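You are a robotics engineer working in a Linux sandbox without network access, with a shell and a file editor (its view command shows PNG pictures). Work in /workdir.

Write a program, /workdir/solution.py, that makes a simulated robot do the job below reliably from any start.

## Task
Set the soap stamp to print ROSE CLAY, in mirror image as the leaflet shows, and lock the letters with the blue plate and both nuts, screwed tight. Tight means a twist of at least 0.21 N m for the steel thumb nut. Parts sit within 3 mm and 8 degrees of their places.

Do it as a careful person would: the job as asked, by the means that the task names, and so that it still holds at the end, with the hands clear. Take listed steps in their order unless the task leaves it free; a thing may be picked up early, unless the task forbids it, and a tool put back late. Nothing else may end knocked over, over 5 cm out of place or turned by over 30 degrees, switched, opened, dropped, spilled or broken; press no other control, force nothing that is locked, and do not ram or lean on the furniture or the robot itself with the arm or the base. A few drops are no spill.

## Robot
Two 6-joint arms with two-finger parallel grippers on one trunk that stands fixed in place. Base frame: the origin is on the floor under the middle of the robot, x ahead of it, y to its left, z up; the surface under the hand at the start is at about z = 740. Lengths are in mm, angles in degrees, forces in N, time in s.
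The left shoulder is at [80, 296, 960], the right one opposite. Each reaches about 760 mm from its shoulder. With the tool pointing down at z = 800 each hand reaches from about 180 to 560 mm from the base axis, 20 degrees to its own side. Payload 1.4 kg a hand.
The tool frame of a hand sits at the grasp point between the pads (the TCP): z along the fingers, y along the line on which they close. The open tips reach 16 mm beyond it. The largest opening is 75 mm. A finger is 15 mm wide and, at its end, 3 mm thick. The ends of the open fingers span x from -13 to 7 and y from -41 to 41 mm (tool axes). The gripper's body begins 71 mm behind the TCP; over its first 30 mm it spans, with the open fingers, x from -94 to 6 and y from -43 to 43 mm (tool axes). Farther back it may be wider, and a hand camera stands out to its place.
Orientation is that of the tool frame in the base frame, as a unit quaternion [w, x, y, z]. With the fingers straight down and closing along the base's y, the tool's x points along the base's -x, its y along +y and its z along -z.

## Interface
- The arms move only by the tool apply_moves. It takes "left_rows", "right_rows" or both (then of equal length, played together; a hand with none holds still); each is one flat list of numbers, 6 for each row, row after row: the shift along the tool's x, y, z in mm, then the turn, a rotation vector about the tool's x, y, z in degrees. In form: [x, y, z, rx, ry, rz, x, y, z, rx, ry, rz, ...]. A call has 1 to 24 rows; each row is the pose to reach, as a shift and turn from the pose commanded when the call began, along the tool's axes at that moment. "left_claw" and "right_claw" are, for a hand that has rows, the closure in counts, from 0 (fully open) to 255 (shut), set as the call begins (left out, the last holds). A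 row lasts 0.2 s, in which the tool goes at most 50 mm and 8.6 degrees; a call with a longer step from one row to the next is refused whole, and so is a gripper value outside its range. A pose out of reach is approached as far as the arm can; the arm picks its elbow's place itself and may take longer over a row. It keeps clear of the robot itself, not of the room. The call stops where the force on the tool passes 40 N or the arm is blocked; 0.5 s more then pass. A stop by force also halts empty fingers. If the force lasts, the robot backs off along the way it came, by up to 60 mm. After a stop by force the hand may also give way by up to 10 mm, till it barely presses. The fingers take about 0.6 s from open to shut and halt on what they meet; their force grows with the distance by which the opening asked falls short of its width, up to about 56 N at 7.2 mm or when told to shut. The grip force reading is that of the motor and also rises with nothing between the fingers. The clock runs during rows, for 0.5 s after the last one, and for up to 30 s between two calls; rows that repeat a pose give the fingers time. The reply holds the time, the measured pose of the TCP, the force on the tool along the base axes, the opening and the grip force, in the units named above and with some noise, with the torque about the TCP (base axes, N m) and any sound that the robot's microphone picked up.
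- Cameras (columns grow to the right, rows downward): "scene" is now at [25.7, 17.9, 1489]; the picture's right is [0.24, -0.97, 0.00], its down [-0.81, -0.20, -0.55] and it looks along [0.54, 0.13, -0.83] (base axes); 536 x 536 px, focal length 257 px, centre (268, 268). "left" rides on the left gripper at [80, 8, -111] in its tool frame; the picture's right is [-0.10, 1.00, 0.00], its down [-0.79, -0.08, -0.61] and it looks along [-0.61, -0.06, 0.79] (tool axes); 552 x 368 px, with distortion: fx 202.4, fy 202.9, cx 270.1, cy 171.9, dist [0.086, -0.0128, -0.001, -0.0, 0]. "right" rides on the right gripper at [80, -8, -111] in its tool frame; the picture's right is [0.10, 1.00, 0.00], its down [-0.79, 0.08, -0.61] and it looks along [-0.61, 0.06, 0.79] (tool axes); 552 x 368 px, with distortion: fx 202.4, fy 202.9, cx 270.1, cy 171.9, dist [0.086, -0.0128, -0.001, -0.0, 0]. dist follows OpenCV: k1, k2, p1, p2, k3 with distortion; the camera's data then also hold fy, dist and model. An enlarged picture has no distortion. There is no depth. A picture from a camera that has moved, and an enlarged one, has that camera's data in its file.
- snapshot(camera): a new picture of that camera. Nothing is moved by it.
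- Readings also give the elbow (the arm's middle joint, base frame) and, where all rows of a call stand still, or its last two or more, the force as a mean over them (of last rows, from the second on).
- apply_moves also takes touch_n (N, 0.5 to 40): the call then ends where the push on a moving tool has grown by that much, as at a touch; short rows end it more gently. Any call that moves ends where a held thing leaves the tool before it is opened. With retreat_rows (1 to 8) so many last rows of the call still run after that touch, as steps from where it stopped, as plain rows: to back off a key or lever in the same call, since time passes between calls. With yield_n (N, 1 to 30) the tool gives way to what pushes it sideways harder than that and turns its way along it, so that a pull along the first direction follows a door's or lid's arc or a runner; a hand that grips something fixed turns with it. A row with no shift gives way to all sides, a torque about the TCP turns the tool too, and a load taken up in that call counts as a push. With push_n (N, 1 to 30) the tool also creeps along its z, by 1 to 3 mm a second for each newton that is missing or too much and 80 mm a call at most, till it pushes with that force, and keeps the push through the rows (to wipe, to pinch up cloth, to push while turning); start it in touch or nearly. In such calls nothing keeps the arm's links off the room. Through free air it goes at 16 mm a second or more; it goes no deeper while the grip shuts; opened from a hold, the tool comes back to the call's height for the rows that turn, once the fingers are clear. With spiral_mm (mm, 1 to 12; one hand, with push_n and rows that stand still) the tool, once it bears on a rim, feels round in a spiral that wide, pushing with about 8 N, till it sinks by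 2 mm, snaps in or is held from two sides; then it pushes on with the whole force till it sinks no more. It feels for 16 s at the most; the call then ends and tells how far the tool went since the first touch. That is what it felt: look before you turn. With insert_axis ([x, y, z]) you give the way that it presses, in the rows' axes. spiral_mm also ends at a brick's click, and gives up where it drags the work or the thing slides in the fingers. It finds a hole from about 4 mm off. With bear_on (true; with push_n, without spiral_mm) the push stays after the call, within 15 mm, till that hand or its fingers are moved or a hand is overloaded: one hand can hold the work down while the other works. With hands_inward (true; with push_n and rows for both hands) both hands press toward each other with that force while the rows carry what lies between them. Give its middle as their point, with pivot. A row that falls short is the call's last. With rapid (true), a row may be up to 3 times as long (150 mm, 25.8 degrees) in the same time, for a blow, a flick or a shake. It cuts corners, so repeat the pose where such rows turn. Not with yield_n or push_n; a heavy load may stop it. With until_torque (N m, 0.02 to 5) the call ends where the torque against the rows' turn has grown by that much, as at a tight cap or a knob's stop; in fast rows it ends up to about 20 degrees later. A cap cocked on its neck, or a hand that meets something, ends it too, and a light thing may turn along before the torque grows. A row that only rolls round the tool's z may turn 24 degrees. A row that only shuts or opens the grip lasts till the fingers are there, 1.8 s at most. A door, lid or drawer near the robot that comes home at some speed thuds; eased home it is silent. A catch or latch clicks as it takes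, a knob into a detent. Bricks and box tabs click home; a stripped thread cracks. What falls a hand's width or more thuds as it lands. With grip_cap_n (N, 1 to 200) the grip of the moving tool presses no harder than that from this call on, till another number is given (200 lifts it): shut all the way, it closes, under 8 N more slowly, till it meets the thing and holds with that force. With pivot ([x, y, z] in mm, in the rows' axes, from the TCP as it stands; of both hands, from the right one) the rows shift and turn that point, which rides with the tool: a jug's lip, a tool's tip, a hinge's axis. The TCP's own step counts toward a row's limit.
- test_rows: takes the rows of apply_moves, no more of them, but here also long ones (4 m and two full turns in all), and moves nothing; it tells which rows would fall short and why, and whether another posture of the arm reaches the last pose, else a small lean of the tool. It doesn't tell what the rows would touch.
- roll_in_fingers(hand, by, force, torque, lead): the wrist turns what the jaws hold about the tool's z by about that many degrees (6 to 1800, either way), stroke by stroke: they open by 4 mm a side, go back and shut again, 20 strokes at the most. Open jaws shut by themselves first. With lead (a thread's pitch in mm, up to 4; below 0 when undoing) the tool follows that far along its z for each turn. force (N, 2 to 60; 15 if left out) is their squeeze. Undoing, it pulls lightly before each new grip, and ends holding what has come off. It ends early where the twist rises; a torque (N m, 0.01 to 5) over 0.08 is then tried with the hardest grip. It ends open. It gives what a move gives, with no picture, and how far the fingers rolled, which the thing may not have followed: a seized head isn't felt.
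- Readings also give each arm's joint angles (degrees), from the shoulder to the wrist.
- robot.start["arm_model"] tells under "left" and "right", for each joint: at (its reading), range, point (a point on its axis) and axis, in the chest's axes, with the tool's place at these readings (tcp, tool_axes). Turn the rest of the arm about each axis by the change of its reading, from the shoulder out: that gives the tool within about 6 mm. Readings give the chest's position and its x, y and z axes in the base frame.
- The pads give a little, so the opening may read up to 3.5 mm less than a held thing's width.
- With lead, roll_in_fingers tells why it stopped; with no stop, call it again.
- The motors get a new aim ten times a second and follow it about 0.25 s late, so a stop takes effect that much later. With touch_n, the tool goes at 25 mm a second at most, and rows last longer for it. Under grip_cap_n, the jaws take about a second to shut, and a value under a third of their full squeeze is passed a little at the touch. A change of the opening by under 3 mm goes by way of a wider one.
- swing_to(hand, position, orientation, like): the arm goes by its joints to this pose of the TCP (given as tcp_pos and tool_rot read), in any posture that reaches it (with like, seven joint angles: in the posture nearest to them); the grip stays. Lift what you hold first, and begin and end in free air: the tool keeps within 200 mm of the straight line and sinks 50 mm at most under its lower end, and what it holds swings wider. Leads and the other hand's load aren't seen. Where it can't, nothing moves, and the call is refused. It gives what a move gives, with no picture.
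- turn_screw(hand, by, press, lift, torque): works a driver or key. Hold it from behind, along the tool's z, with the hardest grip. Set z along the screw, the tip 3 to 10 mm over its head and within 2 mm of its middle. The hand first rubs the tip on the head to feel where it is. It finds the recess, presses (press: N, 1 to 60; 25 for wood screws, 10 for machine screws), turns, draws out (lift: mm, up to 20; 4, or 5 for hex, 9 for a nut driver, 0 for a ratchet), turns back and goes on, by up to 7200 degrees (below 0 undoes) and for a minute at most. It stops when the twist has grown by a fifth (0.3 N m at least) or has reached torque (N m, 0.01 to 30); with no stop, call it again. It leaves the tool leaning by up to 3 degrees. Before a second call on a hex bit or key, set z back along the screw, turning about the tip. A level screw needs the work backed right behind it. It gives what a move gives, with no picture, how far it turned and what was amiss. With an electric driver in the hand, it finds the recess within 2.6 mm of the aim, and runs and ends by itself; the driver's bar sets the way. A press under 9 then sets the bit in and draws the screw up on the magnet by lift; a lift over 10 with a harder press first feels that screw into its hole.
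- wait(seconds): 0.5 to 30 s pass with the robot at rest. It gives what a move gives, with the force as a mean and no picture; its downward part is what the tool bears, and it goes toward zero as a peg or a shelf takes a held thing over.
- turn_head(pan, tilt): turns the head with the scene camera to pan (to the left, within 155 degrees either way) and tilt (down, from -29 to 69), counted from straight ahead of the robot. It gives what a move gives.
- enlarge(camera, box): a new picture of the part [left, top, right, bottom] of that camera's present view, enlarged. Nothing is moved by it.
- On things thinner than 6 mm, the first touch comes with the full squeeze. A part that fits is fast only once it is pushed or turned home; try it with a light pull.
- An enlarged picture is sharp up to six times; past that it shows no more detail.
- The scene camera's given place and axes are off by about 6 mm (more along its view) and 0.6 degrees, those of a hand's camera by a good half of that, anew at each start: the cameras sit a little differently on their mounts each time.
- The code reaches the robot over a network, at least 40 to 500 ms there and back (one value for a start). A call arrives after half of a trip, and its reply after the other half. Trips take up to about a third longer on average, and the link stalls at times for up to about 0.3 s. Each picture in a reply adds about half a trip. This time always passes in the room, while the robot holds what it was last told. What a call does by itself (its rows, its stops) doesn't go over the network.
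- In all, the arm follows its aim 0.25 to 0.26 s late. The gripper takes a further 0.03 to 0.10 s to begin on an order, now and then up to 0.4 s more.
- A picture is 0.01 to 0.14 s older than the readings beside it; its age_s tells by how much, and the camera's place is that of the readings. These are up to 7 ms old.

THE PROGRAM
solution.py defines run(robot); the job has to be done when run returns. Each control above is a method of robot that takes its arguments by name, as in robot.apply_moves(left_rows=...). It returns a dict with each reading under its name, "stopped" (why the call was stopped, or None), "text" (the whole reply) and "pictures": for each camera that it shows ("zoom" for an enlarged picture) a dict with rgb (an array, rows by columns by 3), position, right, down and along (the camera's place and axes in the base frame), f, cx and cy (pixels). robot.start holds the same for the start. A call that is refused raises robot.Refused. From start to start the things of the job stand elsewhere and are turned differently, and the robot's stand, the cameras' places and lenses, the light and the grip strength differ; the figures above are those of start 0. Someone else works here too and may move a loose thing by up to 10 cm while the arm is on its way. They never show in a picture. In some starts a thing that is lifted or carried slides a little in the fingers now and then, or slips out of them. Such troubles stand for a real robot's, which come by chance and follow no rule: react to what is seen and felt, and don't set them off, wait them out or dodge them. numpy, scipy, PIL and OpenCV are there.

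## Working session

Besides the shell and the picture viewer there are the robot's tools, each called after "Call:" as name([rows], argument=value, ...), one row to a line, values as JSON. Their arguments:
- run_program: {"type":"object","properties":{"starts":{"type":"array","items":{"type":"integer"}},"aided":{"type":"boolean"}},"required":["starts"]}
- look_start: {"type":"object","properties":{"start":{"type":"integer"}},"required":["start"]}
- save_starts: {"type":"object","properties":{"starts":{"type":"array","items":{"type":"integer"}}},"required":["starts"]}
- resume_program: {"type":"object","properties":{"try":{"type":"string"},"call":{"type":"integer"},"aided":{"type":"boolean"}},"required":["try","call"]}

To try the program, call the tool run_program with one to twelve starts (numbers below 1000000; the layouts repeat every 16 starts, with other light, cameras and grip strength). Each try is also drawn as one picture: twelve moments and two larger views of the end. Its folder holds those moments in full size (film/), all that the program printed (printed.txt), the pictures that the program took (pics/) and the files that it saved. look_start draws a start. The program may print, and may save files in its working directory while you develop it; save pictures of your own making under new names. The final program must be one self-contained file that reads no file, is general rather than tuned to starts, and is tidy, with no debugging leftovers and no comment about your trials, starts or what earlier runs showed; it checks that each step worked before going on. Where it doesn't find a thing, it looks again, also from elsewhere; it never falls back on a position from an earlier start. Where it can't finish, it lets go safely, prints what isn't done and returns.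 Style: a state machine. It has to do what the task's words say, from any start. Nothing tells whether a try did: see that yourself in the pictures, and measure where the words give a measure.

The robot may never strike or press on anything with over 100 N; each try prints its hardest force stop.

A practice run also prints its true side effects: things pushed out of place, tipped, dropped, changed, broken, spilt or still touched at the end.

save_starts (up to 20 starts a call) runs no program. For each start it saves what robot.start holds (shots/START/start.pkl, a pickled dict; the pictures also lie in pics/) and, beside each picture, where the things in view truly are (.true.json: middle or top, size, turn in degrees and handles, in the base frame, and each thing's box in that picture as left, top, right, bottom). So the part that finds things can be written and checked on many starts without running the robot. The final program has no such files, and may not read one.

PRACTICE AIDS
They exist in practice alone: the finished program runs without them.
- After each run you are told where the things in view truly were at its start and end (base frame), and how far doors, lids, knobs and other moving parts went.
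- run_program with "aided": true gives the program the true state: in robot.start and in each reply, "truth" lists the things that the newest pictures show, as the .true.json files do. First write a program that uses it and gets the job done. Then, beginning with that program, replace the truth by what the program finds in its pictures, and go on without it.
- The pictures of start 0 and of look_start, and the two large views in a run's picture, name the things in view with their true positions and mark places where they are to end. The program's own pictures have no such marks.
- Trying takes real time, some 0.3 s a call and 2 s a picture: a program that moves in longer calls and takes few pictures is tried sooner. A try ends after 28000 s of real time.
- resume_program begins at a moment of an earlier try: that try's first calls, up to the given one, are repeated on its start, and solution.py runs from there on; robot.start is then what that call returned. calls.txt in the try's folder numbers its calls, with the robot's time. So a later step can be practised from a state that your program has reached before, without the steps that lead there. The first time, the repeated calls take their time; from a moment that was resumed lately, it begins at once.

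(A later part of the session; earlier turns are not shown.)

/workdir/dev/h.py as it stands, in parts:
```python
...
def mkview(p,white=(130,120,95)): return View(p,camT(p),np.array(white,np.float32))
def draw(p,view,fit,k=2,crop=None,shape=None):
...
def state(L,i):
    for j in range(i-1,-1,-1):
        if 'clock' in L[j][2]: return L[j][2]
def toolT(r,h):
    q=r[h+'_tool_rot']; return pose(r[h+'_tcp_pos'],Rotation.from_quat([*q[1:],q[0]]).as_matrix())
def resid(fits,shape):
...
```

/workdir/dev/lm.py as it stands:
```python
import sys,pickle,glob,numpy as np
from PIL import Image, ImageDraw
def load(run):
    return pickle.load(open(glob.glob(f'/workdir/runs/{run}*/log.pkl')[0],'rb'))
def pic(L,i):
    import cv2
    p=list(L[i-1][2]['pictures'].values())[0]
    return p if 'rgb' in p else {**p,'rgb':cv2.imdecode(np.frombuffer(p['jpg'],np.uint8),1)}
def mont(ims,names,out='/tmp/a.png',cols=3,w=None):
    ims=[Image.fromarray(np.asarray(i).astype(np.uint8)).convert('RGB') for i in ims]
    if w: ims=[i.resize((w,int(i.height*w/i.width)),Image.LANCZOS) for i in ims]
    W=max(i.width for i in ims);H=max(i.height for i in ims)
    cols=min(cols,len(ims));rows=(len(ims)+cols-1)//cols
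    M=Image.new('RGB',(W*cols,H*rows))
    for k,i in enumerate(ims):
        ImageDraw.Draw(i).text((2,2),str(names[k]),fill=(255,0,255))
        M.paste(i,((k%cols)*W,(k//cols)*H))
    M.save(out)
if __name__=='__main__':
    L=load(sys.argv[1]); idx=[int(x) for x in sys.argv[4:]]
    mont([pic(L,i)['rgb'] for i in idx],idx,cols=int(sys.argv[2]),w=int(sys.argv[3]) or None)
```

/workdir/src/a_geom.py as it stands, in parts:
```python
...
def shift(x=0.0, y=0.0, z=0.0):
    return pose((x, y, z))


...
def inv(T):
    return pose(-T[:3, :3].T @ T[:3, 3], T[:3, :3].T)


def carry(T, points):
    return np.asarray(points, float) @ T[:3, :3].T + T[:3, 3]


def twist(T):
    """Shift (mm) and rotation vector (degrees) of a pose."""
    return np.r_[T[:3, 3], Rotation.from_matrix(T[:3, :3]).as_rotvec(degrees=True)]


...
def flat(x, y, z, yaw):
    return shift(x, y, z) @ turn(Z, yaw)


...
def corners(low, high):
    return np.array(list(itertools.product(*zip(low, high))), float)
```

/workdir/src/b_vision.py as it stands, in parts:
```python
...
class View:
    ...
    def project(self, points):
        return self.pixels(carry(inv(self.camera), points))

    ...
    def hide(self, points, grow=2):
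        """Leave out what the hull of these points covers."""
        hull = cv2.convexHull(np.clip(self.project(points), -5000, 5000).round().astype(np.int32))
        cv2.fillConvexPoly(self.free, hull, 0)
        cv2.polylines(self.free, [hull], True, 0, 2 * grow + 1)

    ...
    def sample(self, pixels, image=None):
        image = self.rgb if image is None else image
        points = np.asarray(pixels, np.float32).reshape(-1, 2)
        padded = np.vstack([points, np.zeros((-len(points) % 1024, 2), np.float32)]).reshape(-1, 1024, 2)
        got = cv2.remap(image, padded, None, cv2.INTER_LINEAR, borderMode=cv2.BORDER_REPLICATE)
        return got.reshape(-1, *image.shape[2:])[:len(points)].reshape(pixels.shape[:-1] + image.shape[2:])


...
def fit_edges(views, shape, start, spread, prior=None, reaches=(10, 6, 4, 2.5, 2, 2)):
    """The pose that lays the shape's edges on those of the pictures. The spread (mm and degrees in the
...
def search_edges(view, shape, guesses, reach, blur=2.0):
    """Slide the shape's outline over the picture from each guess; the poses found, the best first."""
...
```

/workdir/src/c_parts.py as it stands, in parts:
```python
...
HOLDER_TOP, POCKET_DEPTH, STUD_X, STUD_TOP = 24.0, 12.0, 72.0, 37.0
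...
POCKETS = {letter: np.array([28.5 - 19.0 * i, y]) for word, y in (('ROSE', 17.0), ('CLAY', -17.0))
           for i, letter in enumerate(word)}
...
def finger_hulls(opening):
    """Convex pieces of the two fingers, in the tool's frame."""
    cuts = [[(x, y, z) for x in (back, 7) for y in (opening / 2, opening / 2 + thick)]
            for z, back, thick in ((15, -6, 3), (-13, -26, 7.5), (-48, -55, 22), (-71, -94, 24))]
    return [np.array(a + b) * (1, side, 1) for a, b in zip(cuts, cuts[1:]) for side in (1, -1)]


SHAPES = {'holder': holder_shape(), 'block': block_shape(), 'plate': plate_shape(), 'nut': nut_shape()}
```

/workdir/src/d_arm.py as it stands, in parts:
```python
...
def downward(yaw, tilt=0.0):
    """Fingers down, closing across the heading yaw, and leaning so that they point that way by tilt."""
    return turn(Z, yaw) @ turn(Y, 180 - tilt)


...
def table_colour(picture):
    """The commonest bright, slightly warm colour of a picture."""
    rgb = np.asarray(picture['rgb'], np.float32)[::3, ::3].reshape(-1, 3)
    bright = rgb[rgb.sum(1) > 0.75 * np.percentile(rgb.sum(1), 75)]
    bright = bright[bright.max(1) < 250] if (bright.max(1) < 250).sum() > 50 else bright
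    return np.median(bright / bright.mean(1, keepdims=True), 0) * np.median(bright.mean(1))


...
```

```bash
cd /workdir && grep -v '^$' runs/010_start1/printed.txt | cut -c1-330
```

```text
1   3.0s r n12 {} [ 251.4 -481.   957.5] err [ 1.4 -1.  -2.5] [-0.3  0.3 -0.1] F [ 2.4 -1.6  1.2] op 75.1  
2 fingers left [ 1.46 -4.75 -2.33 -0.01  0.    0.01] 0.94
2 room 5.95 1
3   7.3s l n17 {'left_claw': 133} [490.5 154.8 819.7] err [-0.7 -1.4  1.3] [-0.3  0.1 -0.4] F [-2.3  0.9  0.9] op 36.0  
4 see block 0.98 75 [-2.7  -2.35 -3.61 -1.92  0.49 -0.86]
4    innovation [-0.18 -2.01  3.67 -0.32 -1.95  0.86]
4    error [-0.04 -1.96  3.61 -0.33 -1.85  0.77]
5   8.9s l n3 {} [489.6 155.1 789.2] err [-1.6 -1.1 -0.2] [ 0.   0.1 -0. ] F [-2.7  0.4  1. ] op 36.0  
6 see block 0.94 75 [-1.31 -0.08  1.28 -0.29  0.24  0.31]
6    innovation [-0.09 -1.12 -1.27 -0.21 -0.31 -0.31]
6    error [ 0.08 -2.72  2.65 -0.39 -2.05  0.56]
7   10.5s l n4 {} [491.6 154.6 774.7] err [ 0.5 -1.6  1.2] [-0.2 -0.2 -0.2] F [ 0.6 -0.8  0.6] op 36.0  
8   11.5s l n2 {} [491.  155.4 773.3] err [ 0.2 -2.1  0.8] [-0.2 -0.2 -0.2] F [ 2.  -1.2  0.1] op 36.0  
9 see block 0.93 61 [-0.19  0.41  0.91 -0.01  0.21  0.23]
9    innovation [-0.42 -0.11 -0.9  -0.21 -0.03 -0.23]
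9    error [-0.01 -2.95  2.14 -0.46 -2.05  0.5 ]
10   13.1s l n3 {'left_claw': 255} [489.6 155.4 771.2] err [-1.  -2.  -0.8] [-0.2 -0.2 -0.2] F [ 1.9 -1.   0.4] op 13.0  
11   14.7s l n5 {} [490.  155.7 828.7] err [-1.2 -0.4 -4.7] [ 0.2  0.5 -0. ] F [ 0.5  0.3 -1.2] op 13.0  
12 held block 0.99 30 [ 0.49 -0.3   1.86  0.17 -0.01 -1.11]
12 G [-0.58  0.22  2.92 -0.04  0.37 -0.66]
13   19.7s l n21 {} [336.6 175.3 811.1] err [0.4 0.5 1.5] [0.2 0.  0.2] F [0.5 0.4 0.4] op 13.0  
14    innovation [ 1.46  1.21 -2.47  0.45  0.12  0.08]
14 both 0.97 0.76 G [ 0.08 -0.05  0.23  0.06  0.33  0.06]
14 === offset (0, 0)
15   21.1s l n3 {} [337.2 174.5 799.9] err [ 0.9 -0.2  1.6] [0.1 0.2 0.1] F [-0.6  0.5  1. ] op 13.0  
16   22.1s l n2 {} [337.1 174.5 799.2] err [ 1.5 -0.4  2.2] [0.1 0.2 0.1] F [1.4 0.8 0.9] op 13.0  
17   23.0s l n2 {} [335.6 175.1 797.5] err [0.6 0.  1.3] [0.1 0.2 0.1] F [1.1 0.5 0.5] op 13.0  
18    innovation [ 0.13  0.26  0.08  0.04 -0.02 -0.02]
18 both 0.98 0.79 G [-0.09  0.01 -0.09  0.08  0.03  0.08]
18 block in pocket [ 0.85 -0.43  3.2   0.02 -0.19  0.14]
19   25.1s l n11 {'touch_n': 5} [335.6 175.5 791.4] err [ 0.5  0.3 13.2] [0.1 0.3 0.1] F [0.1 0.2 0.2] op 13.0 stopped in row 7 (left hand): the force on the tool changed by as much as was asked; the commanded pose now lies on the row's line, as far along as the tool got {'stopped in row 7 (left hand)': "the force on the tool ch
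20    innovation [-0.33  0.03 -0.3  -0.12  0.03 -0.04]
20 both 0.94 0.75 G [ 0.18 -0.11  0.13  0.04 -0.12 -0.05]
20 block in pocket [ 1.53 -0.53 -3.14  0.26 -0.42  0.05]
21   42.7s l n3 {'push_n': 10, 'spiral_mm': 5, 'insert_axis': [0.15593089165534432, -3.758285679031616e-06, 0.9877679671934319]} [335.2 178.  790.1] err [-0.3  2.4 -1.4] [-2.7 -4.1 -0.4] F [-0.5  0.3 10.3] op 13.0  {'the left tool went since the first touch': [-0.6, 0.5, 0.3]}
head pan, tilt: [2.7, 60.0]
22    innovation [-0.28 -2.26  1.22 -0.44 -0.32 -0.  ]
22 both 0.98 0.75 G [-0.24  0.08 -0.2  -0.28  0.06 -0.09]
22 block in pocket [-1.06  0.33 -2.81  1.43  4.83 -0.43]
23   44.5s l n5 {} [315.2 189.4 796.5] err [-19.9  12.  -19.6] [2.5 4.6 0.1] F [-0.8  0.7 -2.4] op 13.0  
23 === offset (1.5, 0)
24   45.7s l n3 {} [319.  188.1 791.1] err [-15.8  12.6  -6.5] [2.3 3.4 0.3] F [-3.3  2.3  7.6] op 13.0  
25   46.6s l n2 {} [320.8 186.  791.2] err [-26.5  20.2 -10.8] [4.1 5.7 0.1] F [-1.9  2.6  6.1] op 13.0  
26   47.6s l n2 {} [337.5 174.3 790.8] err [-20.8  16.7 -16.1] [3.6 4.5 0.3] F [-1.4  1.9  1.2] op 13.0  
27    innovation [ 0.06  0.87  0.27 -0.49 -0.12 -0.02]
27 both 0.98 0.74 G [ 0.26 -0.13  0.31  0.21  0.05  0.09]
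27 block in pocket [ 1.78 -1.7  -3.14 -1.42 -5.03  0.58]
28   48.9s l n11 {'touch_n': 5} [336.9 176.  791.5] err [-21.5  18.1   2.3] [3.8 4.6 0.2] F [ 0.2  0.3 -0.1] op 13.0 stopped in row 2 (left hand): the force on the tool changed by as much as was asked; the commanded pose now lies on the row's line, as far along as the tool got {'stopped in row 2 (left hand)': "the force on the t
29    innovation [-0.2  -0.36 -0.14 -0.4   0.09  0.05]
29 both 0.99 0.73 G [-0.12  0.06 -0.12  0.08  0.05 -0.03]
29 block in pocket [ 2.84 -1.97 -3.01 -1.53 -5.35  0.5 ]
30   66.7s l n3 {'push_n': 10, 'spiral_mm': 5, 'insert_axis': [0.06725011528734234, -0.036869675803017386, 0.9970546870658696]} [337.  177.3 790.8] err [ 0.   2.2 -1.8] [-4.4 -4.2  0. ] F [-0.1 -0.5 10.2] op 13.0  {'the left tool went since the first touch': [-0.6, 0.1, -0.2]}
head pan, tilt: [2.7, 60.0]
31    innovation [-0.23 -2.18 -0.14 -0.79 -0.27 -0.  ]
31 both 0.97 0.71 G [ 0.16 -0.02  0.14 -0.12 -0.08  0.08]
31 block in pocket [-0.28  0.18 -3.43  1.54  0.35  0.35]
32   68.5s l n5 {} [315.1 194.2 795.7] err [-21.6  16.7 -20. ] [3.8 4.9 0.1] F [ 1.2 -0.7 -4.7] op 13.0  
32 === offset (0, 1.5)
33   69.7s l n3 {} [318.9 191.8 791.4] err [-17.   18.5  -5.8] [ 3.7  4.  -0.1] F [-1.7  2.2  9.7] op 13.0  
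34   70.7s l n2 {} [321.1 188.2 791.6] err [-28.2  29.1  -9.6] [ 6.1  6.2 -0.2] F [-2.7  3.1  6. ] op 13.0  
35   71.6s l n2 {} [338.5 172.3 790.7] err [-22.6  24.5 -14.7] [ 5.3  5.  -0.2] F [-0.8  0.3  3.1] op 13.0  
36    innovation [ 0.13  1.04 -0.13 -0.6  -0.08  0.16]
36 both 0.98 0.78 G [-0.01 -0.1   0.04  0.03  0.1  -0.07]
36 block in pocket [ 0.79 -1.12 -3.5  -2.93 -6.04  0.11]
37   73.5s l n11 {'touch_n': 5} [340.  171.7 783.1] err [-21.1  24.   -4.5] [ 5.   4.7 -0.1] F [-0.1  0.5 -0.6] op 13.0 stopped in row 5 (left hand): the force on the tool changed by as much as was asked; the commanded pose now lies on the row's line, as far along as the tool got {'stopped in row 5 (left hand)': "the force on th
38    innovation [-0.05  0.19 -0.45 -0.65 -0.06  0.07]
38 both 0.6 0.79 G [ 0.57  0.48  0.21 -0.11 -0.59 -0.  ]
38 block in pocket [ -0.6    0.41 -11.15  -2.74  -6.25   0.12]
39   75.5s l n5 {} [338.4 172.8 805.1] err [-1.7  0.2 -3.6] [0.3 0.5 0. ] F [ 0.1  0.8 -1.8] op 13.0  
39 === offset (3, 0)
40   76.7s l n3 {} [332.1 174.9 796.3] err [-1.9 -0.9 -1.5] [ 0.1  0.4 -0.1] F [ 3.7 -2.  -1.9] op 13.0  
41   77.7s l n2 {} [332.5 175.8 796.6] err [-3.  -0.7 -2.5] [0.2 0.5 0. ] F [-0.5  0.6 -0.8] op 13.0  
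42   78.7s l n2 {} [333.6 175.7 798. ] err [-3.1 -0.9 -1.9] [0.2 0.5 0. ] F [-0.4  0.1 -1.4] op 13.0  
43    innovation [-0.43 -0.36 -0.54 -0.18  0.05 -0.18]
43 both 0.95 0.74 G [-0.05 -0.43  0.14  0.05  0.29  0.03]
43 block in pocket [ 3.86  0.32  3.77  0.17 -0.24 -0.11]
44   81.0s l n11 {'touch_n': 5} [336.1 175.4 791.5] err [-0.6 -0.8  9.4] [0. 0. 0.] F [ 0.7 -1.5  0.2] op 13.0 stopped in row 8 (left hand): the force on the tool changed by as much as was asked; the commanded pose now lies on the row's line, as far along as the tool got {'stopped in row 8 (left hand)': "the force on the tool ch
45    innovation [-0.4  -0.22 -0.37 -0.13 -0.01 -0.03]
45 both 0.93 0.74 G [-0.57  0.02 -0.44 -0.04  0.27 -0.03]
45 block in pocket [ 0.62 -0.32 -3.09  0.12  0.55 -0.06]
46   95.8s l n3 {'push_n': 10, 'spiral_mm': 5, 'insert_axis': [0.16950416401757676, 0.0008330407187402698, 0.9855291190136714]} [338.4 173.6 780.3] err [  2.4  -1.  -11.5] [-2.3  0.7 -0.2] F [-1.2  0.2 10. ] op 13.0 stopped in row 3 (left hand): it sank and bears again, or is held from two sides; the commanded pose is now the me
head pan, tilt: [2.7, 60.0]
stopped in row 3 (left hand): it sank and bears again, or is held from two sides; the commanded pose is now the measured one
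47    innovation [-0.31  0.76 -0.5   0.08 -0.04  0.  ]
47 both 0.51 0.75 G [-0.54 -0.24 -0.27  0.01  0.43 -0.06]
47 block in pocket [ -2.44   0.65 -14.63   2.34   0.99  -0.34]
48   97.6s l n5 {} [335.7 176.  801.3] err [-2.7  1.5 -4.6] [ 0.2  0.4 -0. ] F [ 0.2 -0.4 -1.2] op 13.0  
48 === offset (0, -3)
49   98.8s l n3 {} [336.6 179.  797.8] err [-0.4  1.8 -0.7] [ 0.1 -0.2  0.3] F [-1.9  1.5  0.7] op 13.0  
50   99.8s l n2 {} [336.7 178.9 797.9] err [-0.5  3.1 -1.2] [ 0.1 -0.2  0.3] F [-1.1  0.7 -0.4] op 13.0  
51   100.7s l n2 {} [336.7 176.1 798.5] err [-0.7  1.5 -1.1] [ 0.1 -0.3  0.2] F [ 3.4 -0.2 -1.4] op 13.0  
52    innovation [ 0.03  0.49 -0.18  0.19  0.12  0.04]
52 both 0.98 0.77 G [ 0.54  0.22  0.4   0.24 -0.28  0.26]
52 block in pocket [ 0.51 -2.22  4.21 -0.09 -0.23  0.5 ]
53   102.3s l n11 {'touch_n': 5} [336.1 176.2 794. ] err [-1.3  1.7 12.5] [0.2 0.1 0.2] F [ 0.5  0.1 -0.9] op 13.0 stopped in row 4 (left hand): the force on the tool changed by as much as was asked; the commanded pose now lies on the row's line, as far along as the tool got {'stopped in row 4 (left hand)': "the force on the too
54    innovation [ 0.12  0.67 -0.53 -0.05  0.07  0.06]
54 both 0.94 0.73 G [-0.2   0.05 -0.22 -0.04 -0.02 -0.09]
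54 block in pocket [ 1.05 -2.2  -0.8   0.11 -0.49  0.44]
55   120.1s l n3 {'push_n': 10, 'spiral_mm': 5, 'insert_axis': [0.1507411471893598, -0.0024787479408909423, 0.9885701605615461]} [337.2 175.9 790.7] err [ 1.1  0.3 -4. ] [-1.1 -4.8 -0. ] F [-0.8 -0.1 10. ] op 13.0  {'the left tool went since the first touch': [-0.9, -0.1, -0.1]}
head pan, tilt: [2.7, 60.0]
56    innovation [ 0.17 -0.42  0.84  0.55 -0.17 -0.07]
56 both 0.98 0.75 G [ 0.37 -0.12  0.26 -0.08 -0.25 -0.04]
56 block in pocket [-2.74 -1.87 -2.22 -0.99  4.24  0.12]
57   121.9s l n5 {} [316.2 186.1 797.1] err [-20.9   9.7 -18.9] [1.8 4.7 0.1] F [ 0.3 -0.2 -1.2] op 13.0  
57 === offset (-2, 2)
58   123.1s l n3 {} [319.  180.2 791.4] err [-18.5   8.2  -6. ] [ 1.4  3.7 -0.2] F [-2.1  1.5  7.6] op 13.0  
59   124.1s l n2 {} [321.4 179.7 791.5] err [-30.8  13.9 -10.2] [ 2.6  6.7 -0.1] F [-3.2  0.9  6.6] op 13.0  
60   125.1s l n2 {} [339.3 172.5 790.6] err [-25.9  12.5 -15.6] [ 2.3  5.7 -0.1] F [-1.4  0.9  2. ] op 13.0  
61    innovation [-0.12  0.33 -0.39 -0.42 -0.1   0.01]
61 both 0.98 0.78 G [-0.05  0.07  0.02 -0.03  0.18  0.17]
61 block in pocket [ 0.03  0.63 -3.84 -0.12 -5.72  0.19]
62   126.7s l n11 {'touch_n': 5} [337.7 174.2 790.9] err [-27.4  14.1   2.9] [ 2.7  6.1 -0.2] F [ 0.5 -0.6  0.2] op 13.0 stopped in row 4 (left hand): the force on the tool changed by as much as was asked; the commanded pose now lies on the row's line, as far along as the tool got {'stopped in row 4 (left hand)': "the force on t
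63    innovation [-0.22 -0.37 -0.77 -0.87 -0.43  0.19]
63 both 0.98 0.78 G [-0.08  0.01 -0.05 -0.07  0.07 -0.03]
63 block in pocket [ 1.84  0.24 -3.9  -0.13 -5.69  0.23]
64   136.6s l n3 {'push_n': 10, 'spiral_mm': 5, 'insert_axis': [0.048329293981135564, -0.01471070505409946, 0.9987231220413875]} [340.4 173.2 780.1] err [  2.7  -0.4 -11.1] [-1.5 -0.1 -0. ] F [-0.3  0.1  9.5] op 13.0 stopped in row 3 (left hand): it sank and bears again, or is held from two sides; the commanded pose is now the m
head pan, tilt: [2.7, 60.0]
stopped in row 3 (left hand): it sank and bears again, or is held from two sides; the commanded pose is now the measured one
65    innovation [ 0.27  0.16 -0.45 -0.01 -0.09 -0.02]
65 both 0.48 0.7 G [-0.03  0.07  0.05 -0.04  0.11 -0.02]
65 block in pocket [ -1.32   0.22 -14.37   0.55  -5.58  -0.13]
66   138.2s l n3 {'left_claw': 187} [340.7 173.3 779.9] err [ 0.3  0.1 -0.1] [0. 0. 0.] F [-0.2  0.2  0.8] op 20.0  
67    innovation [-0.33  0.41 -0.15 -0.36 -0.22  0.19]
67 both 0.57 0.71 G [ 0.1   0.15  1.74  0.47 -0.13 -0.15]
67 block in pocket [ -1.16   0.19 -12.52   1.33  -5.46  -0.07]
68   139.4s l n2 {} [339.  174.4 808. ] err [-1.7  1.1 -1.8] [ 0.2  0.2 -0.1] F [ 0.1 -0.2 -1. ] op 20.0  
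69 see holder 0.91 150 [ 0.23  0.03 -0.53  0.02 -0.59 -0.25]
69    innovation [-0.55  0.06  0.25 -0.16 -0.56  0.25]
69    error [ 0.63 -0.74 -1.88 -0.43 -1.73  0.62]
70 {'name': 'letter c block', 'centre': [338.0, 174.0, 766.0], 'size': [14.0, 18.0, 31.0], 'yaw': 162.0, 'tilt': 0, 'foot_top_z': [751.0, 782.0]}
```

```bash
cd /workdir && python3 - <<'E'
import sys; sys.path.insert(0,'dev')
from h import *
L=load('010')
ims=[];idx=[18,20,45,54,47,69]
for i in idx:
    p=pic(L,i); im=p['rgb']; print(im.shape,p['f'])
    ims.append((255*(im/255.)**.6))
mont(ims,idx,cols=2,w=800)
E
```

```text
(372, 552, 3) 865.3
(372, 552, 3) 858.9
(372, 552, 3) 858.9
(372, 552, 3) 852.6
(372, 552, 3) 871.8
(372, 552, 3) 391.9
```

View /tmp/a.png

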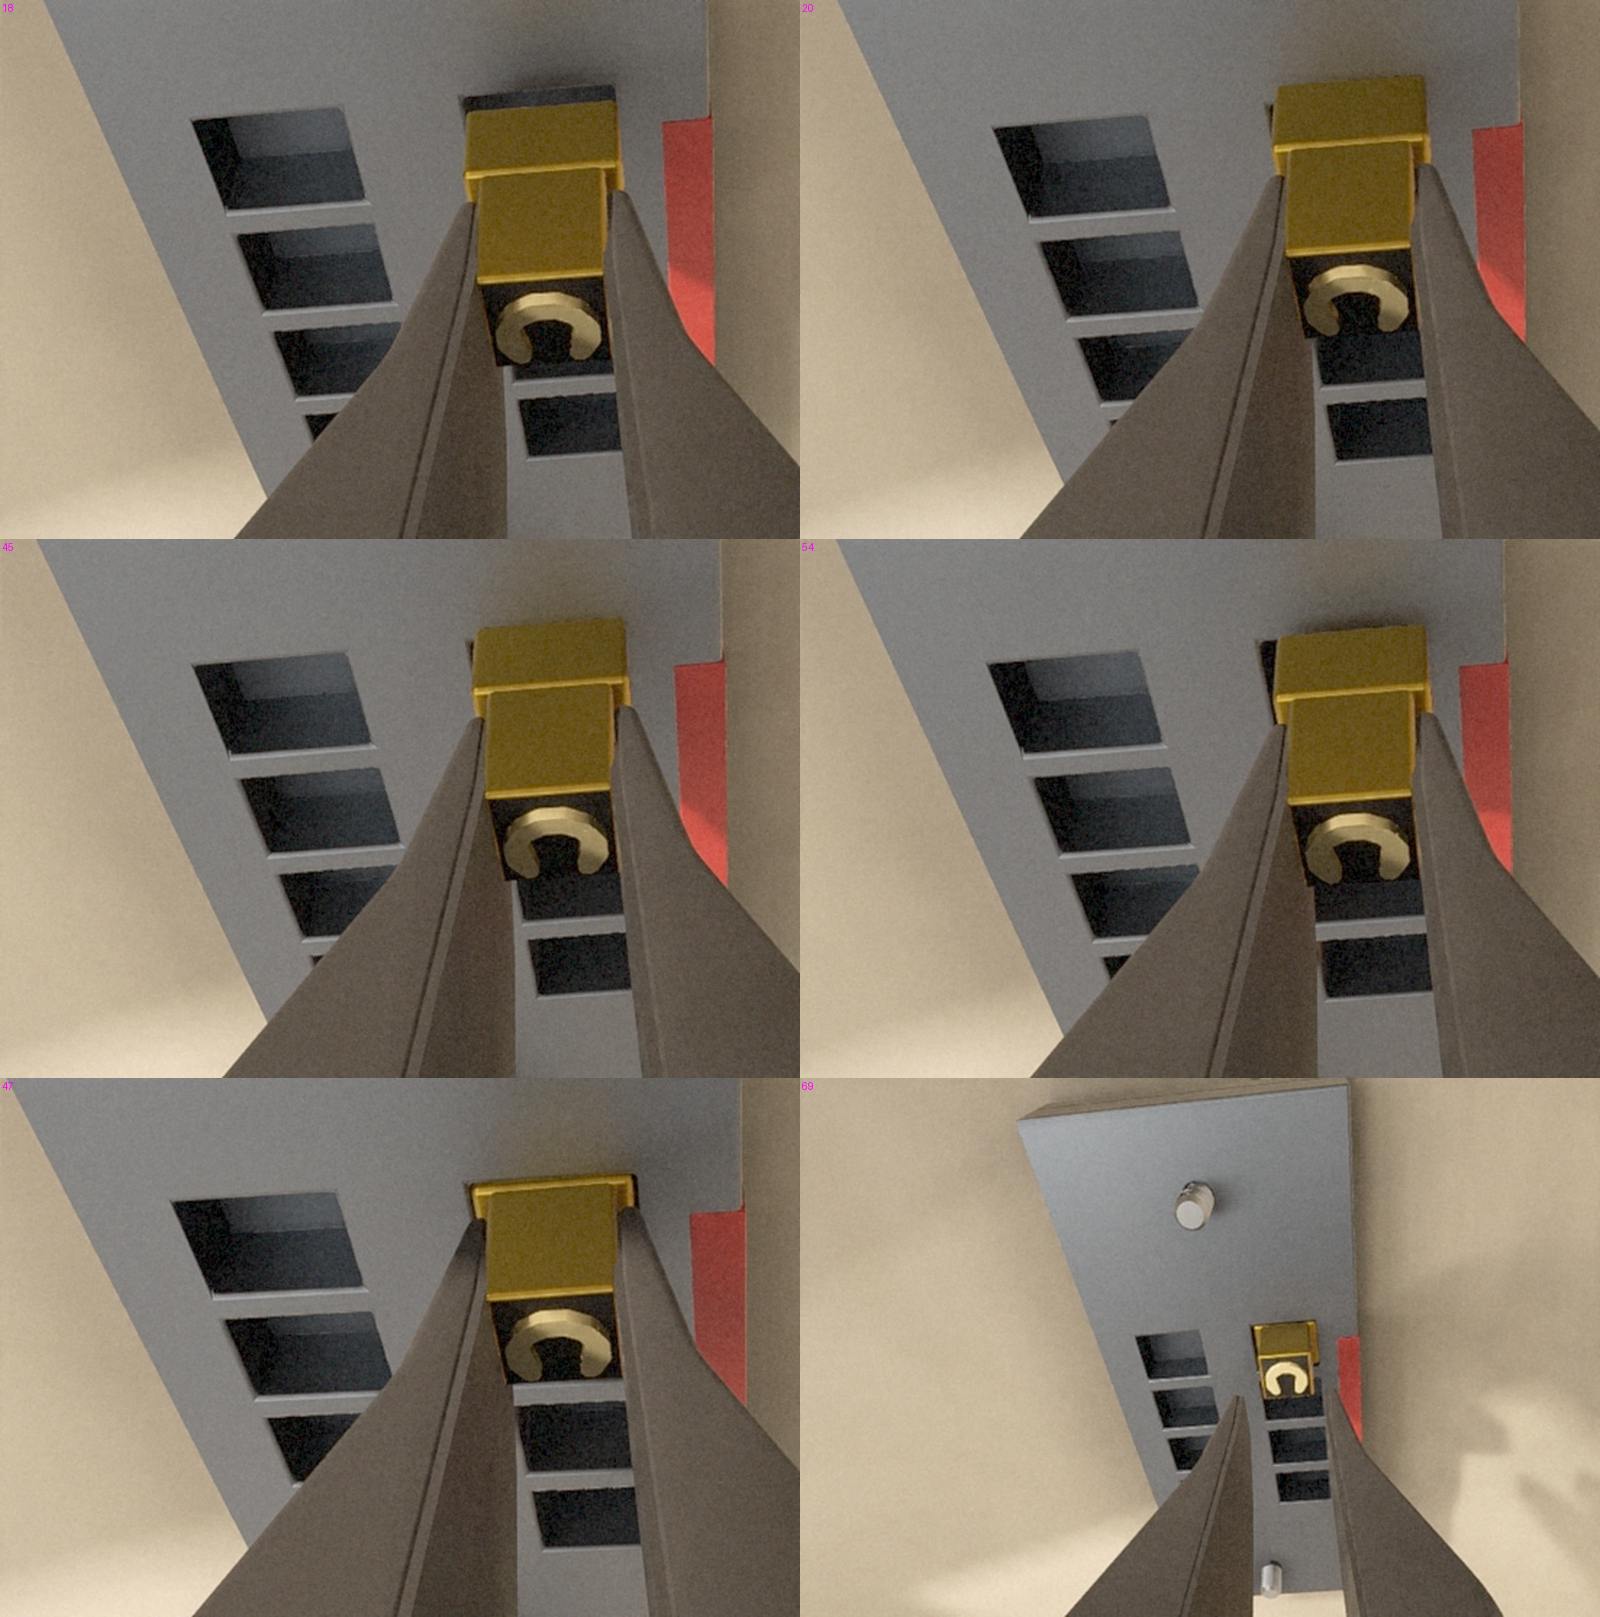

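```bash
cd /workdir && cat > /tmp/c1.py <<'E'
import sys; sys.path.insert(0,'dev')
from h import *
L=load('010')
H0=flat(360,149,740,162)
P=shift(*POCKETS['C'],HOLDER_TOP)
ims=[]
for i,rel in ((20,(4.6,-.5,0)),(45,(3.8,-.3,0)),(47,(0,0,-11.5)),(18,(4,-.4,6.3))):
    p=pic(L,i); v=mkview(p,table_colour(L[1][2]['pictures']['zoom']|{'rgb':pic(L,2)['rgb']}))
    T=toolT(state(L,i),'left')
    for h in finger_hulls(13): v.hide(carry(T@shift(1.5,-4.7,-2.3),h))
    v.hide(carry(H0@P@shift(*rel),corners((-12,-13,0),(12,13,31))))
    g=search_edges(v,SHAPES['holder'],[H0],50,2); fh=fit_edges([v],SHAPES['holder'],g[0][1],[15]*3+[4]*3)
    print(i,fh.support,fh.count,resid([fh],SHAPES['holder']))
    v.free[:]=1
    B=fh.T@P@shift(*rel)
    for h in finger_hulls(13): v.hide(carry(T@shift(1.5,-4.7,-2.3),h))
    fb=fit_edges([v],SHAPES['block'],B,[2,2,.01,.3,.3,.5]); print('  ',twist(inv(fh.T@P)@fb.T),fb.support,fb.count,resid([fb],SHAPES['block']))
    ims.append(draw(p,v,fb,k=4,crop=80))
mont(ims,[20,45,47,18],cols=4)
E
python3 /tmp/c1.py
```

```text
20 0.7662987167897978 76 {2: (0.11, 0.02, 3), 3: (0.01, 0.02, 18), 10: (0.01, 0.22, 19), 11: (-0.4, 0.19, 25), 32: (-0.06, 0.03, 11)}
   [ 3.74 -1.08 -0.    0.03  0.01  0.06] 0.6243772073327725 29 {1: (-0.46, 0.24, 9), 2: (0.02, 0.09, 11), 5: (0.0, 0.07, 6)}
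45 0.7989802356507327 74 {2: (0.06, 0.03, 3), 3: (0.0, 0.01, 18), 10: (-0.03, 0.13, 18), 11: (-0.35, 0.29, 22), 32: (-0.03, 0.05, 11)}
   [ 3.26 -1.09 -0.    0.02  0.    0.05] 0.7324916936200241 29 {1: (0.23, 0.3, 9), 2: (0.03, 0.09, 11), 5: (0.0, 0.07, 6)}
47 0.7218452293957983 70 {2: (-0.1, 0.07, 3), 3: (0.01, 0.02, 16), 10: (-0.05, 0.14, 17), 11: (-0.31, 0.17, 25)}
   [  1.26  -0.35 -11.5    0.01  -0.01  -0.02] 0.5097871027731647 36 {1: (0.04, 0.1, 11), 3: (-0.14, 1.01, 6), 5: (0.17, 0.09, 2)}
18 0.8798475773591135 72 {2: (0.06, 0.0, 2), 3: (0.01, 0.02, 17), 10: (-0.09, 0.18, 18), 11: (-0.31, 0.11, 20), 32: (-0.03, 0.06, 13)}
   [ 3.59 -1.37  6.3   0.03 -0.03  0.05] 0.703681276790027 29 {1: (0.16, 0.17, 9), 2: (-0.01, 0.18, 11), 5: (0.0, 0.06, 6)}
```

View /tmp/a.png

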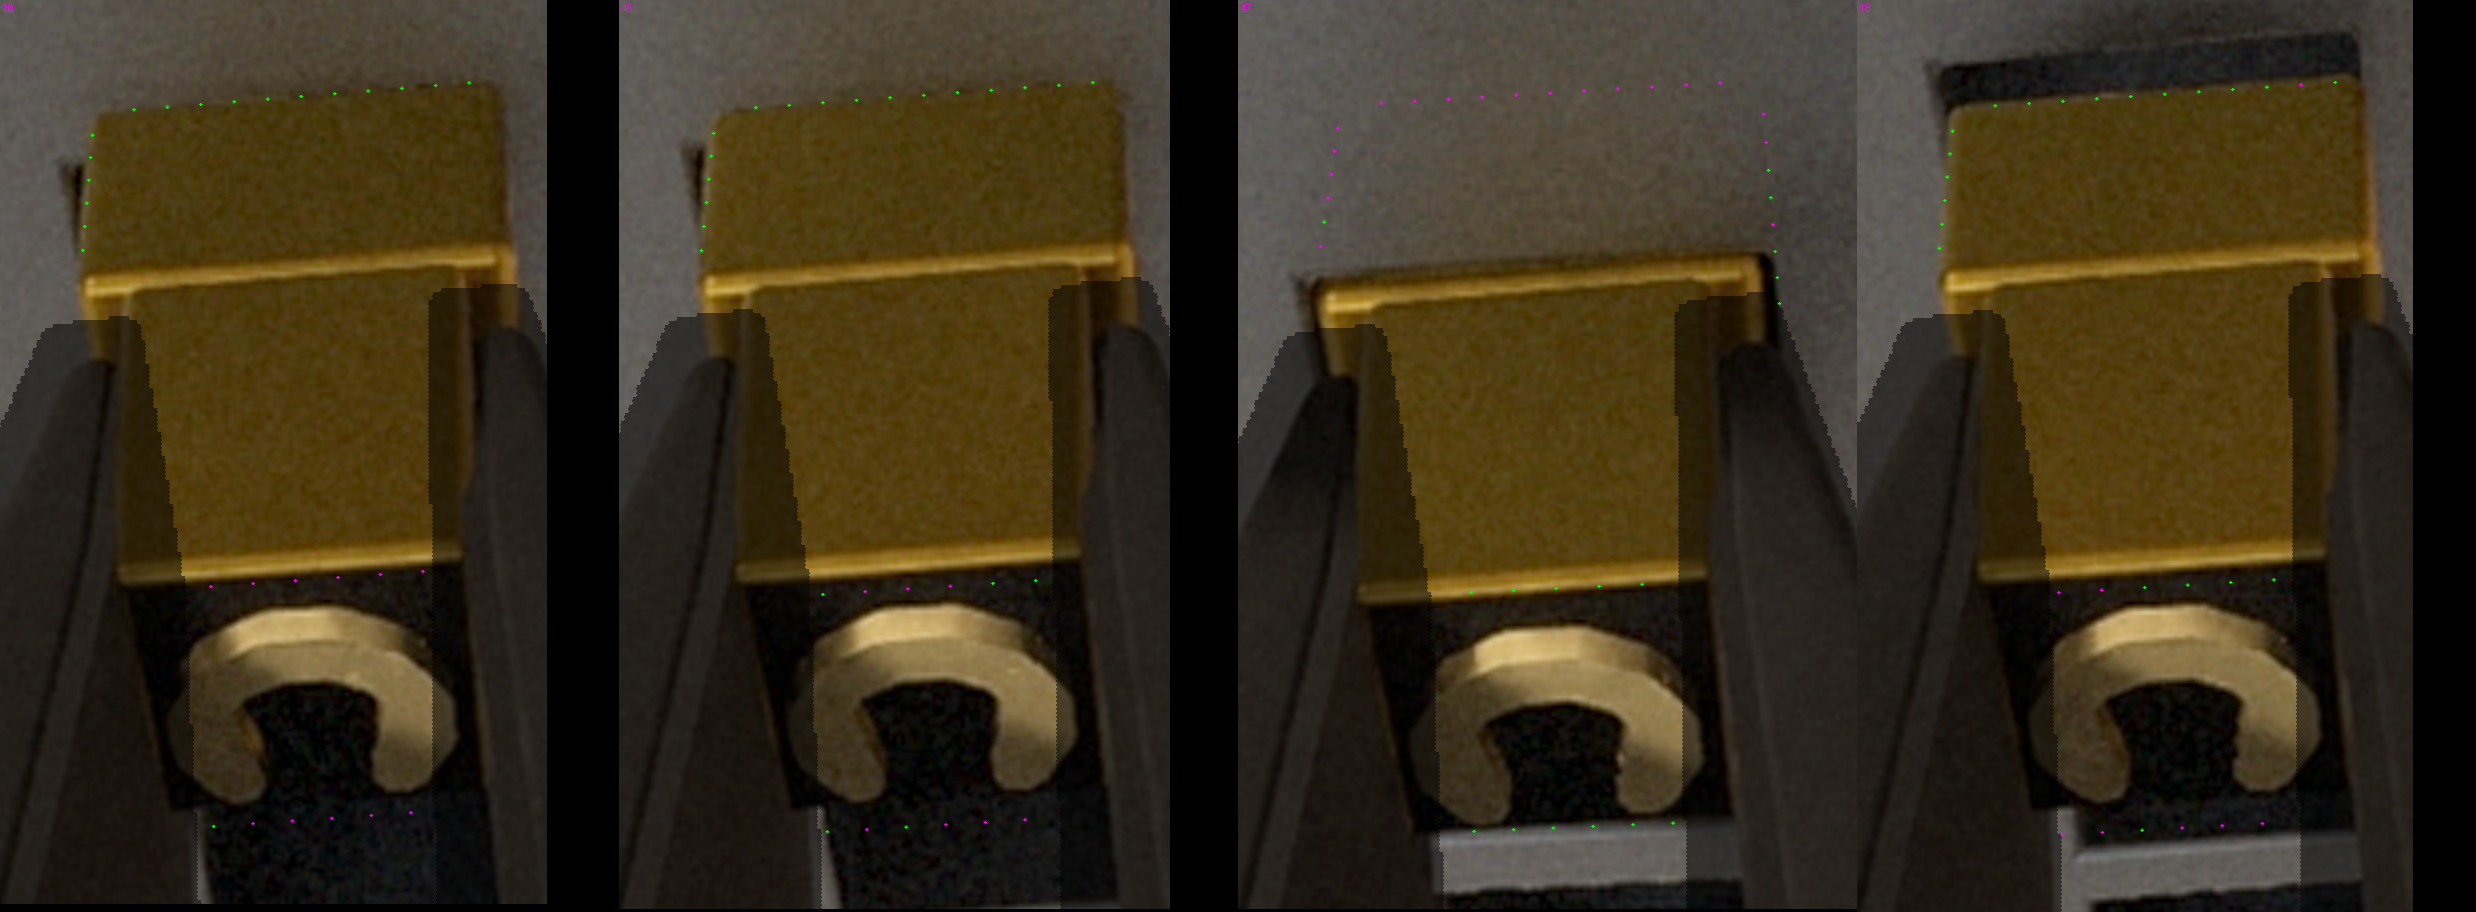

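```bash
cd /workdir && cat > /tmp/c2.py <<'E'
import sys; sys.path.insert(0,'dev')
from h import *
L=load('010')
H0=flat(360,149,740,162)
P=shift(*POCKETS['C'],HOLDER_TOP)
ims=[];names=[]
white=table_colour({'rgb':pic(L,2)['rgb']})
def rect(v,T,u,w,ur,wr,k=24):
    U,W=np.meshgrid(np.arange(ur[0],ur[1],1/k),np.arange(wr[1],wr[0],-1/k))
    pts=carry(T,U[...,None]*u+W[...,None]*w)
    im=(255*(v.sample(v.project(pts))*white/255).clip(0,1)**.6).astype(np.uint8)
    for a in range(int(ur[0])+1,int(ur[1])+1):
        x=int((a-ur[0])*k); im[:(30 if a%5==0 else 12),x]=(0,255,0); im[-(30 if a%5==0 else 12):,x]=(0,255,0)
    for a in range(int(wr[0])+1,int(wr[1])+1):
        y=min(int((wr[1]-a)*k),len(im)-1); im[y,:(30 if a%5==0 else 12)]=(0,255,0)
    return im
for i,rel in ((20,(3.74,-1.08,0)),(45,(3.26,-1.09,0))):
    p=pic(L,i); v=mkview(p,white)
    T=toolT(state(L,i),'left')
    for h in finger_hulls(13): v.hide(carry(T@shift(1.5,-4.7,-2.3),h))
    v.hide(carry(H0@P@shift(*rel),corners((-12,-13,0),(12,13,31))))
    g=search_edges(v,SHAPES['holder'],[H0],50,2); fh=fit_edges([v],SHAPES['holder'],g[0][1],[15]*3+[4]*3)
    B=fh.T@P@shift(*rel)
    print('camera in block',(inv(B)@v.camera)[:3,3],'tool in holder',twist(inv(fh.T)@T@inv(downward(180,0))))
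    ims.append(rect(v,B@shift(x=6.9),Y,Z,(-12,12),(-3,33)))
    ims.append(rect(v,B@shift(z=29),Y,-X,(-12,12),(-12,12)))
mont(ims,[20,20,45,45],cols=4)
E
python3 /tmp/c2.py
```

```text
camera in block [ 93.52 -10.82 124.2 ] tool in holder [ 30.73 -22.42  50.57   0.1    8.78   0.64]Traceback (most recent call last):
  File "/tmp/c2.py", line 25, in <module>
    ims.append(rect(v,B@shift(x=6.9),Y,Z,(-12,12),(-3,33)))
               ~~~~^^^^^^^^^^^^^^^^^^^^^^^^^^^^^^^^^^^^^^^
  File "/tmp/c2.py", line 13, in rect
    x=int((a-ur[0])*k); im[:(30 if a%5==0 else 12),x]=(0,255,0); im[-(30 if a%5==0 else 12):,x]=(0,255,0)
                        ~~^^^^^^^^^^^^^^^^^^^^^^^^^^^
IndexError: index 576 is out of bounds for axis 1 with size 576
```

View /tmp/a.png

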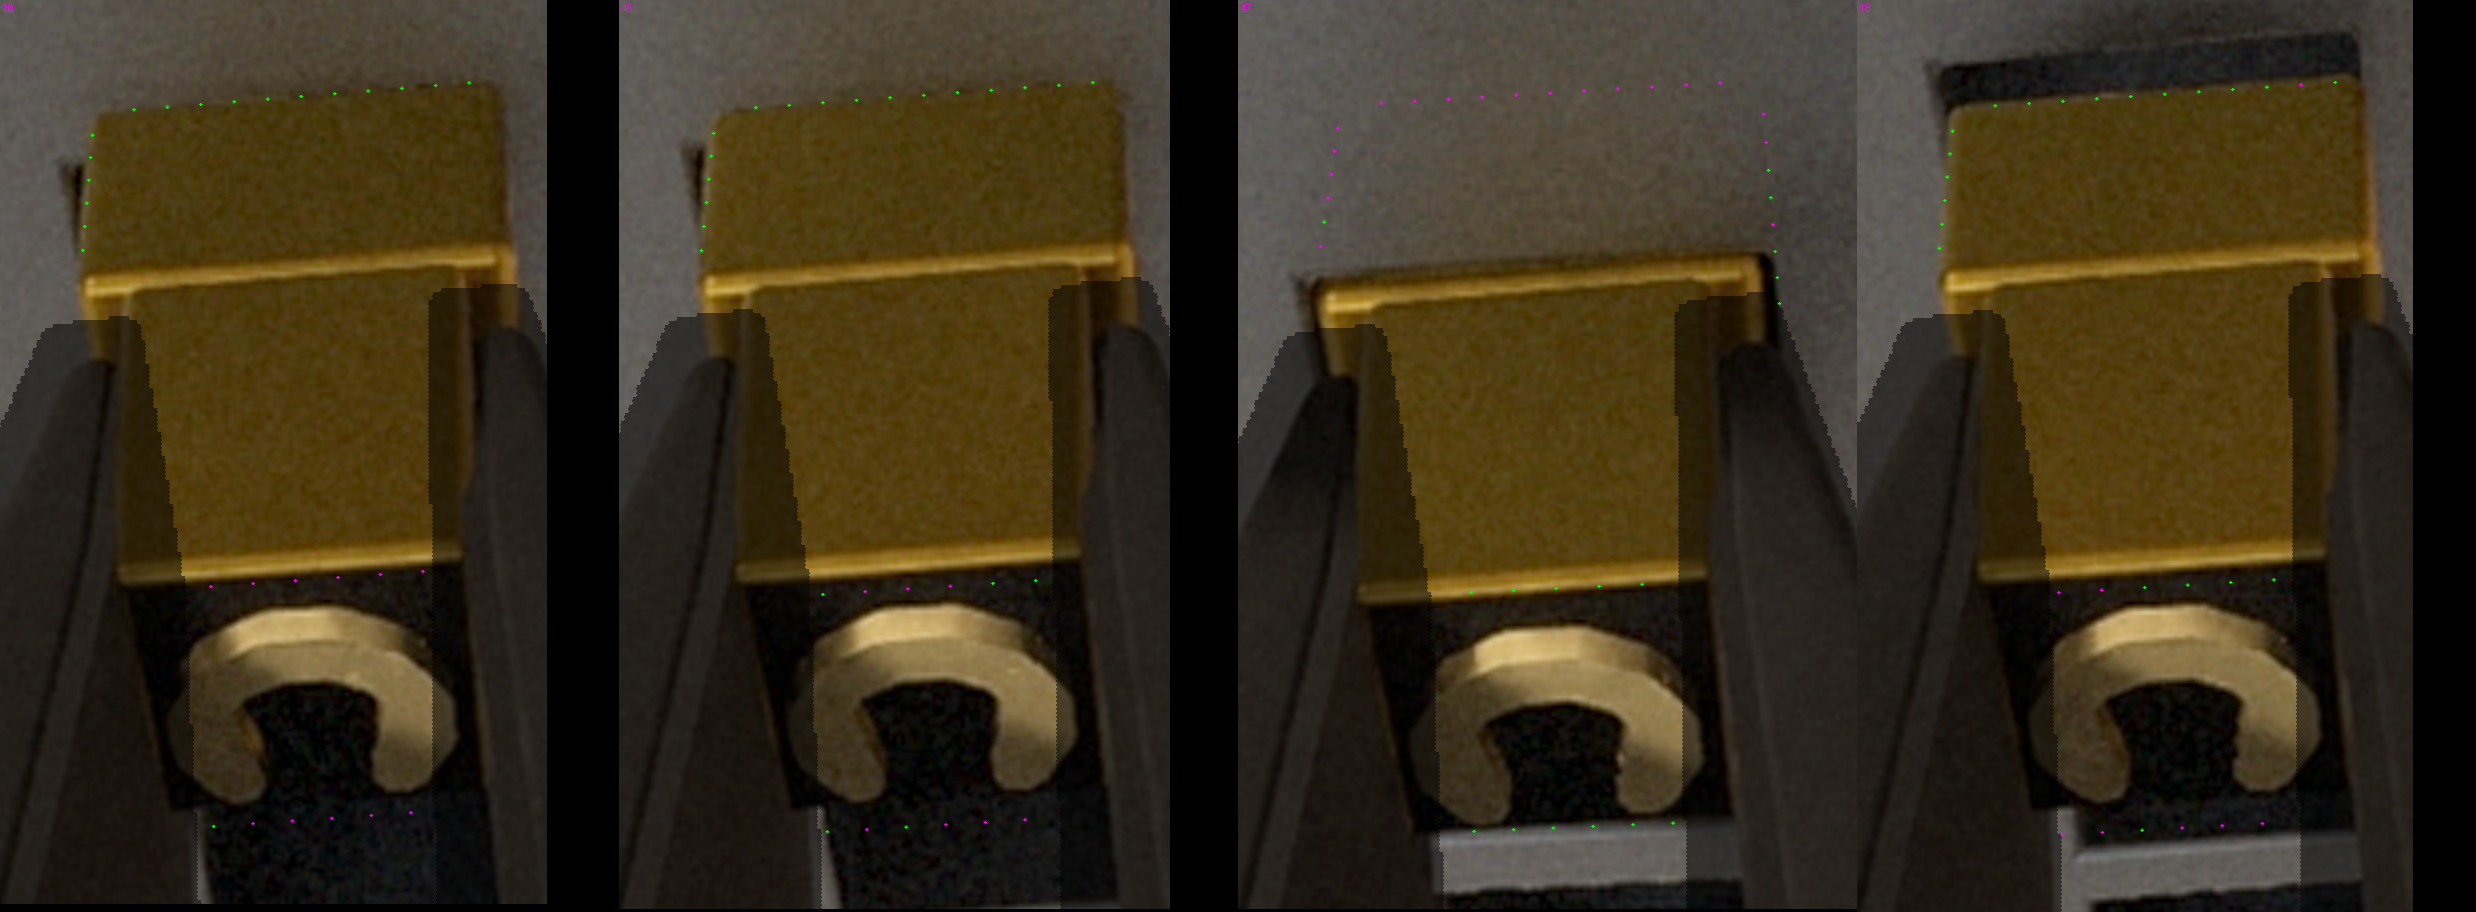

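```bash
cd /workdir && sed -i 's/range(int(ur\[0\])+1,int(ur\[1\])+1)/range(int(ur[0])+1,int(ur[1]))/; s/k=24/k=18/' /tmp/c2.py && python3 /tmp/c2.py
```

```text
camera in block [ 93.52 -10.82 124.2 ] tool in holder [ 30.73 -22.42  50.57   0.1    8.78   0.64]
camera in block [ 94.   -12.37 121.01] tool in holder [ 29.36 -22.29  48.6    1.01   9.5    0.49]
```

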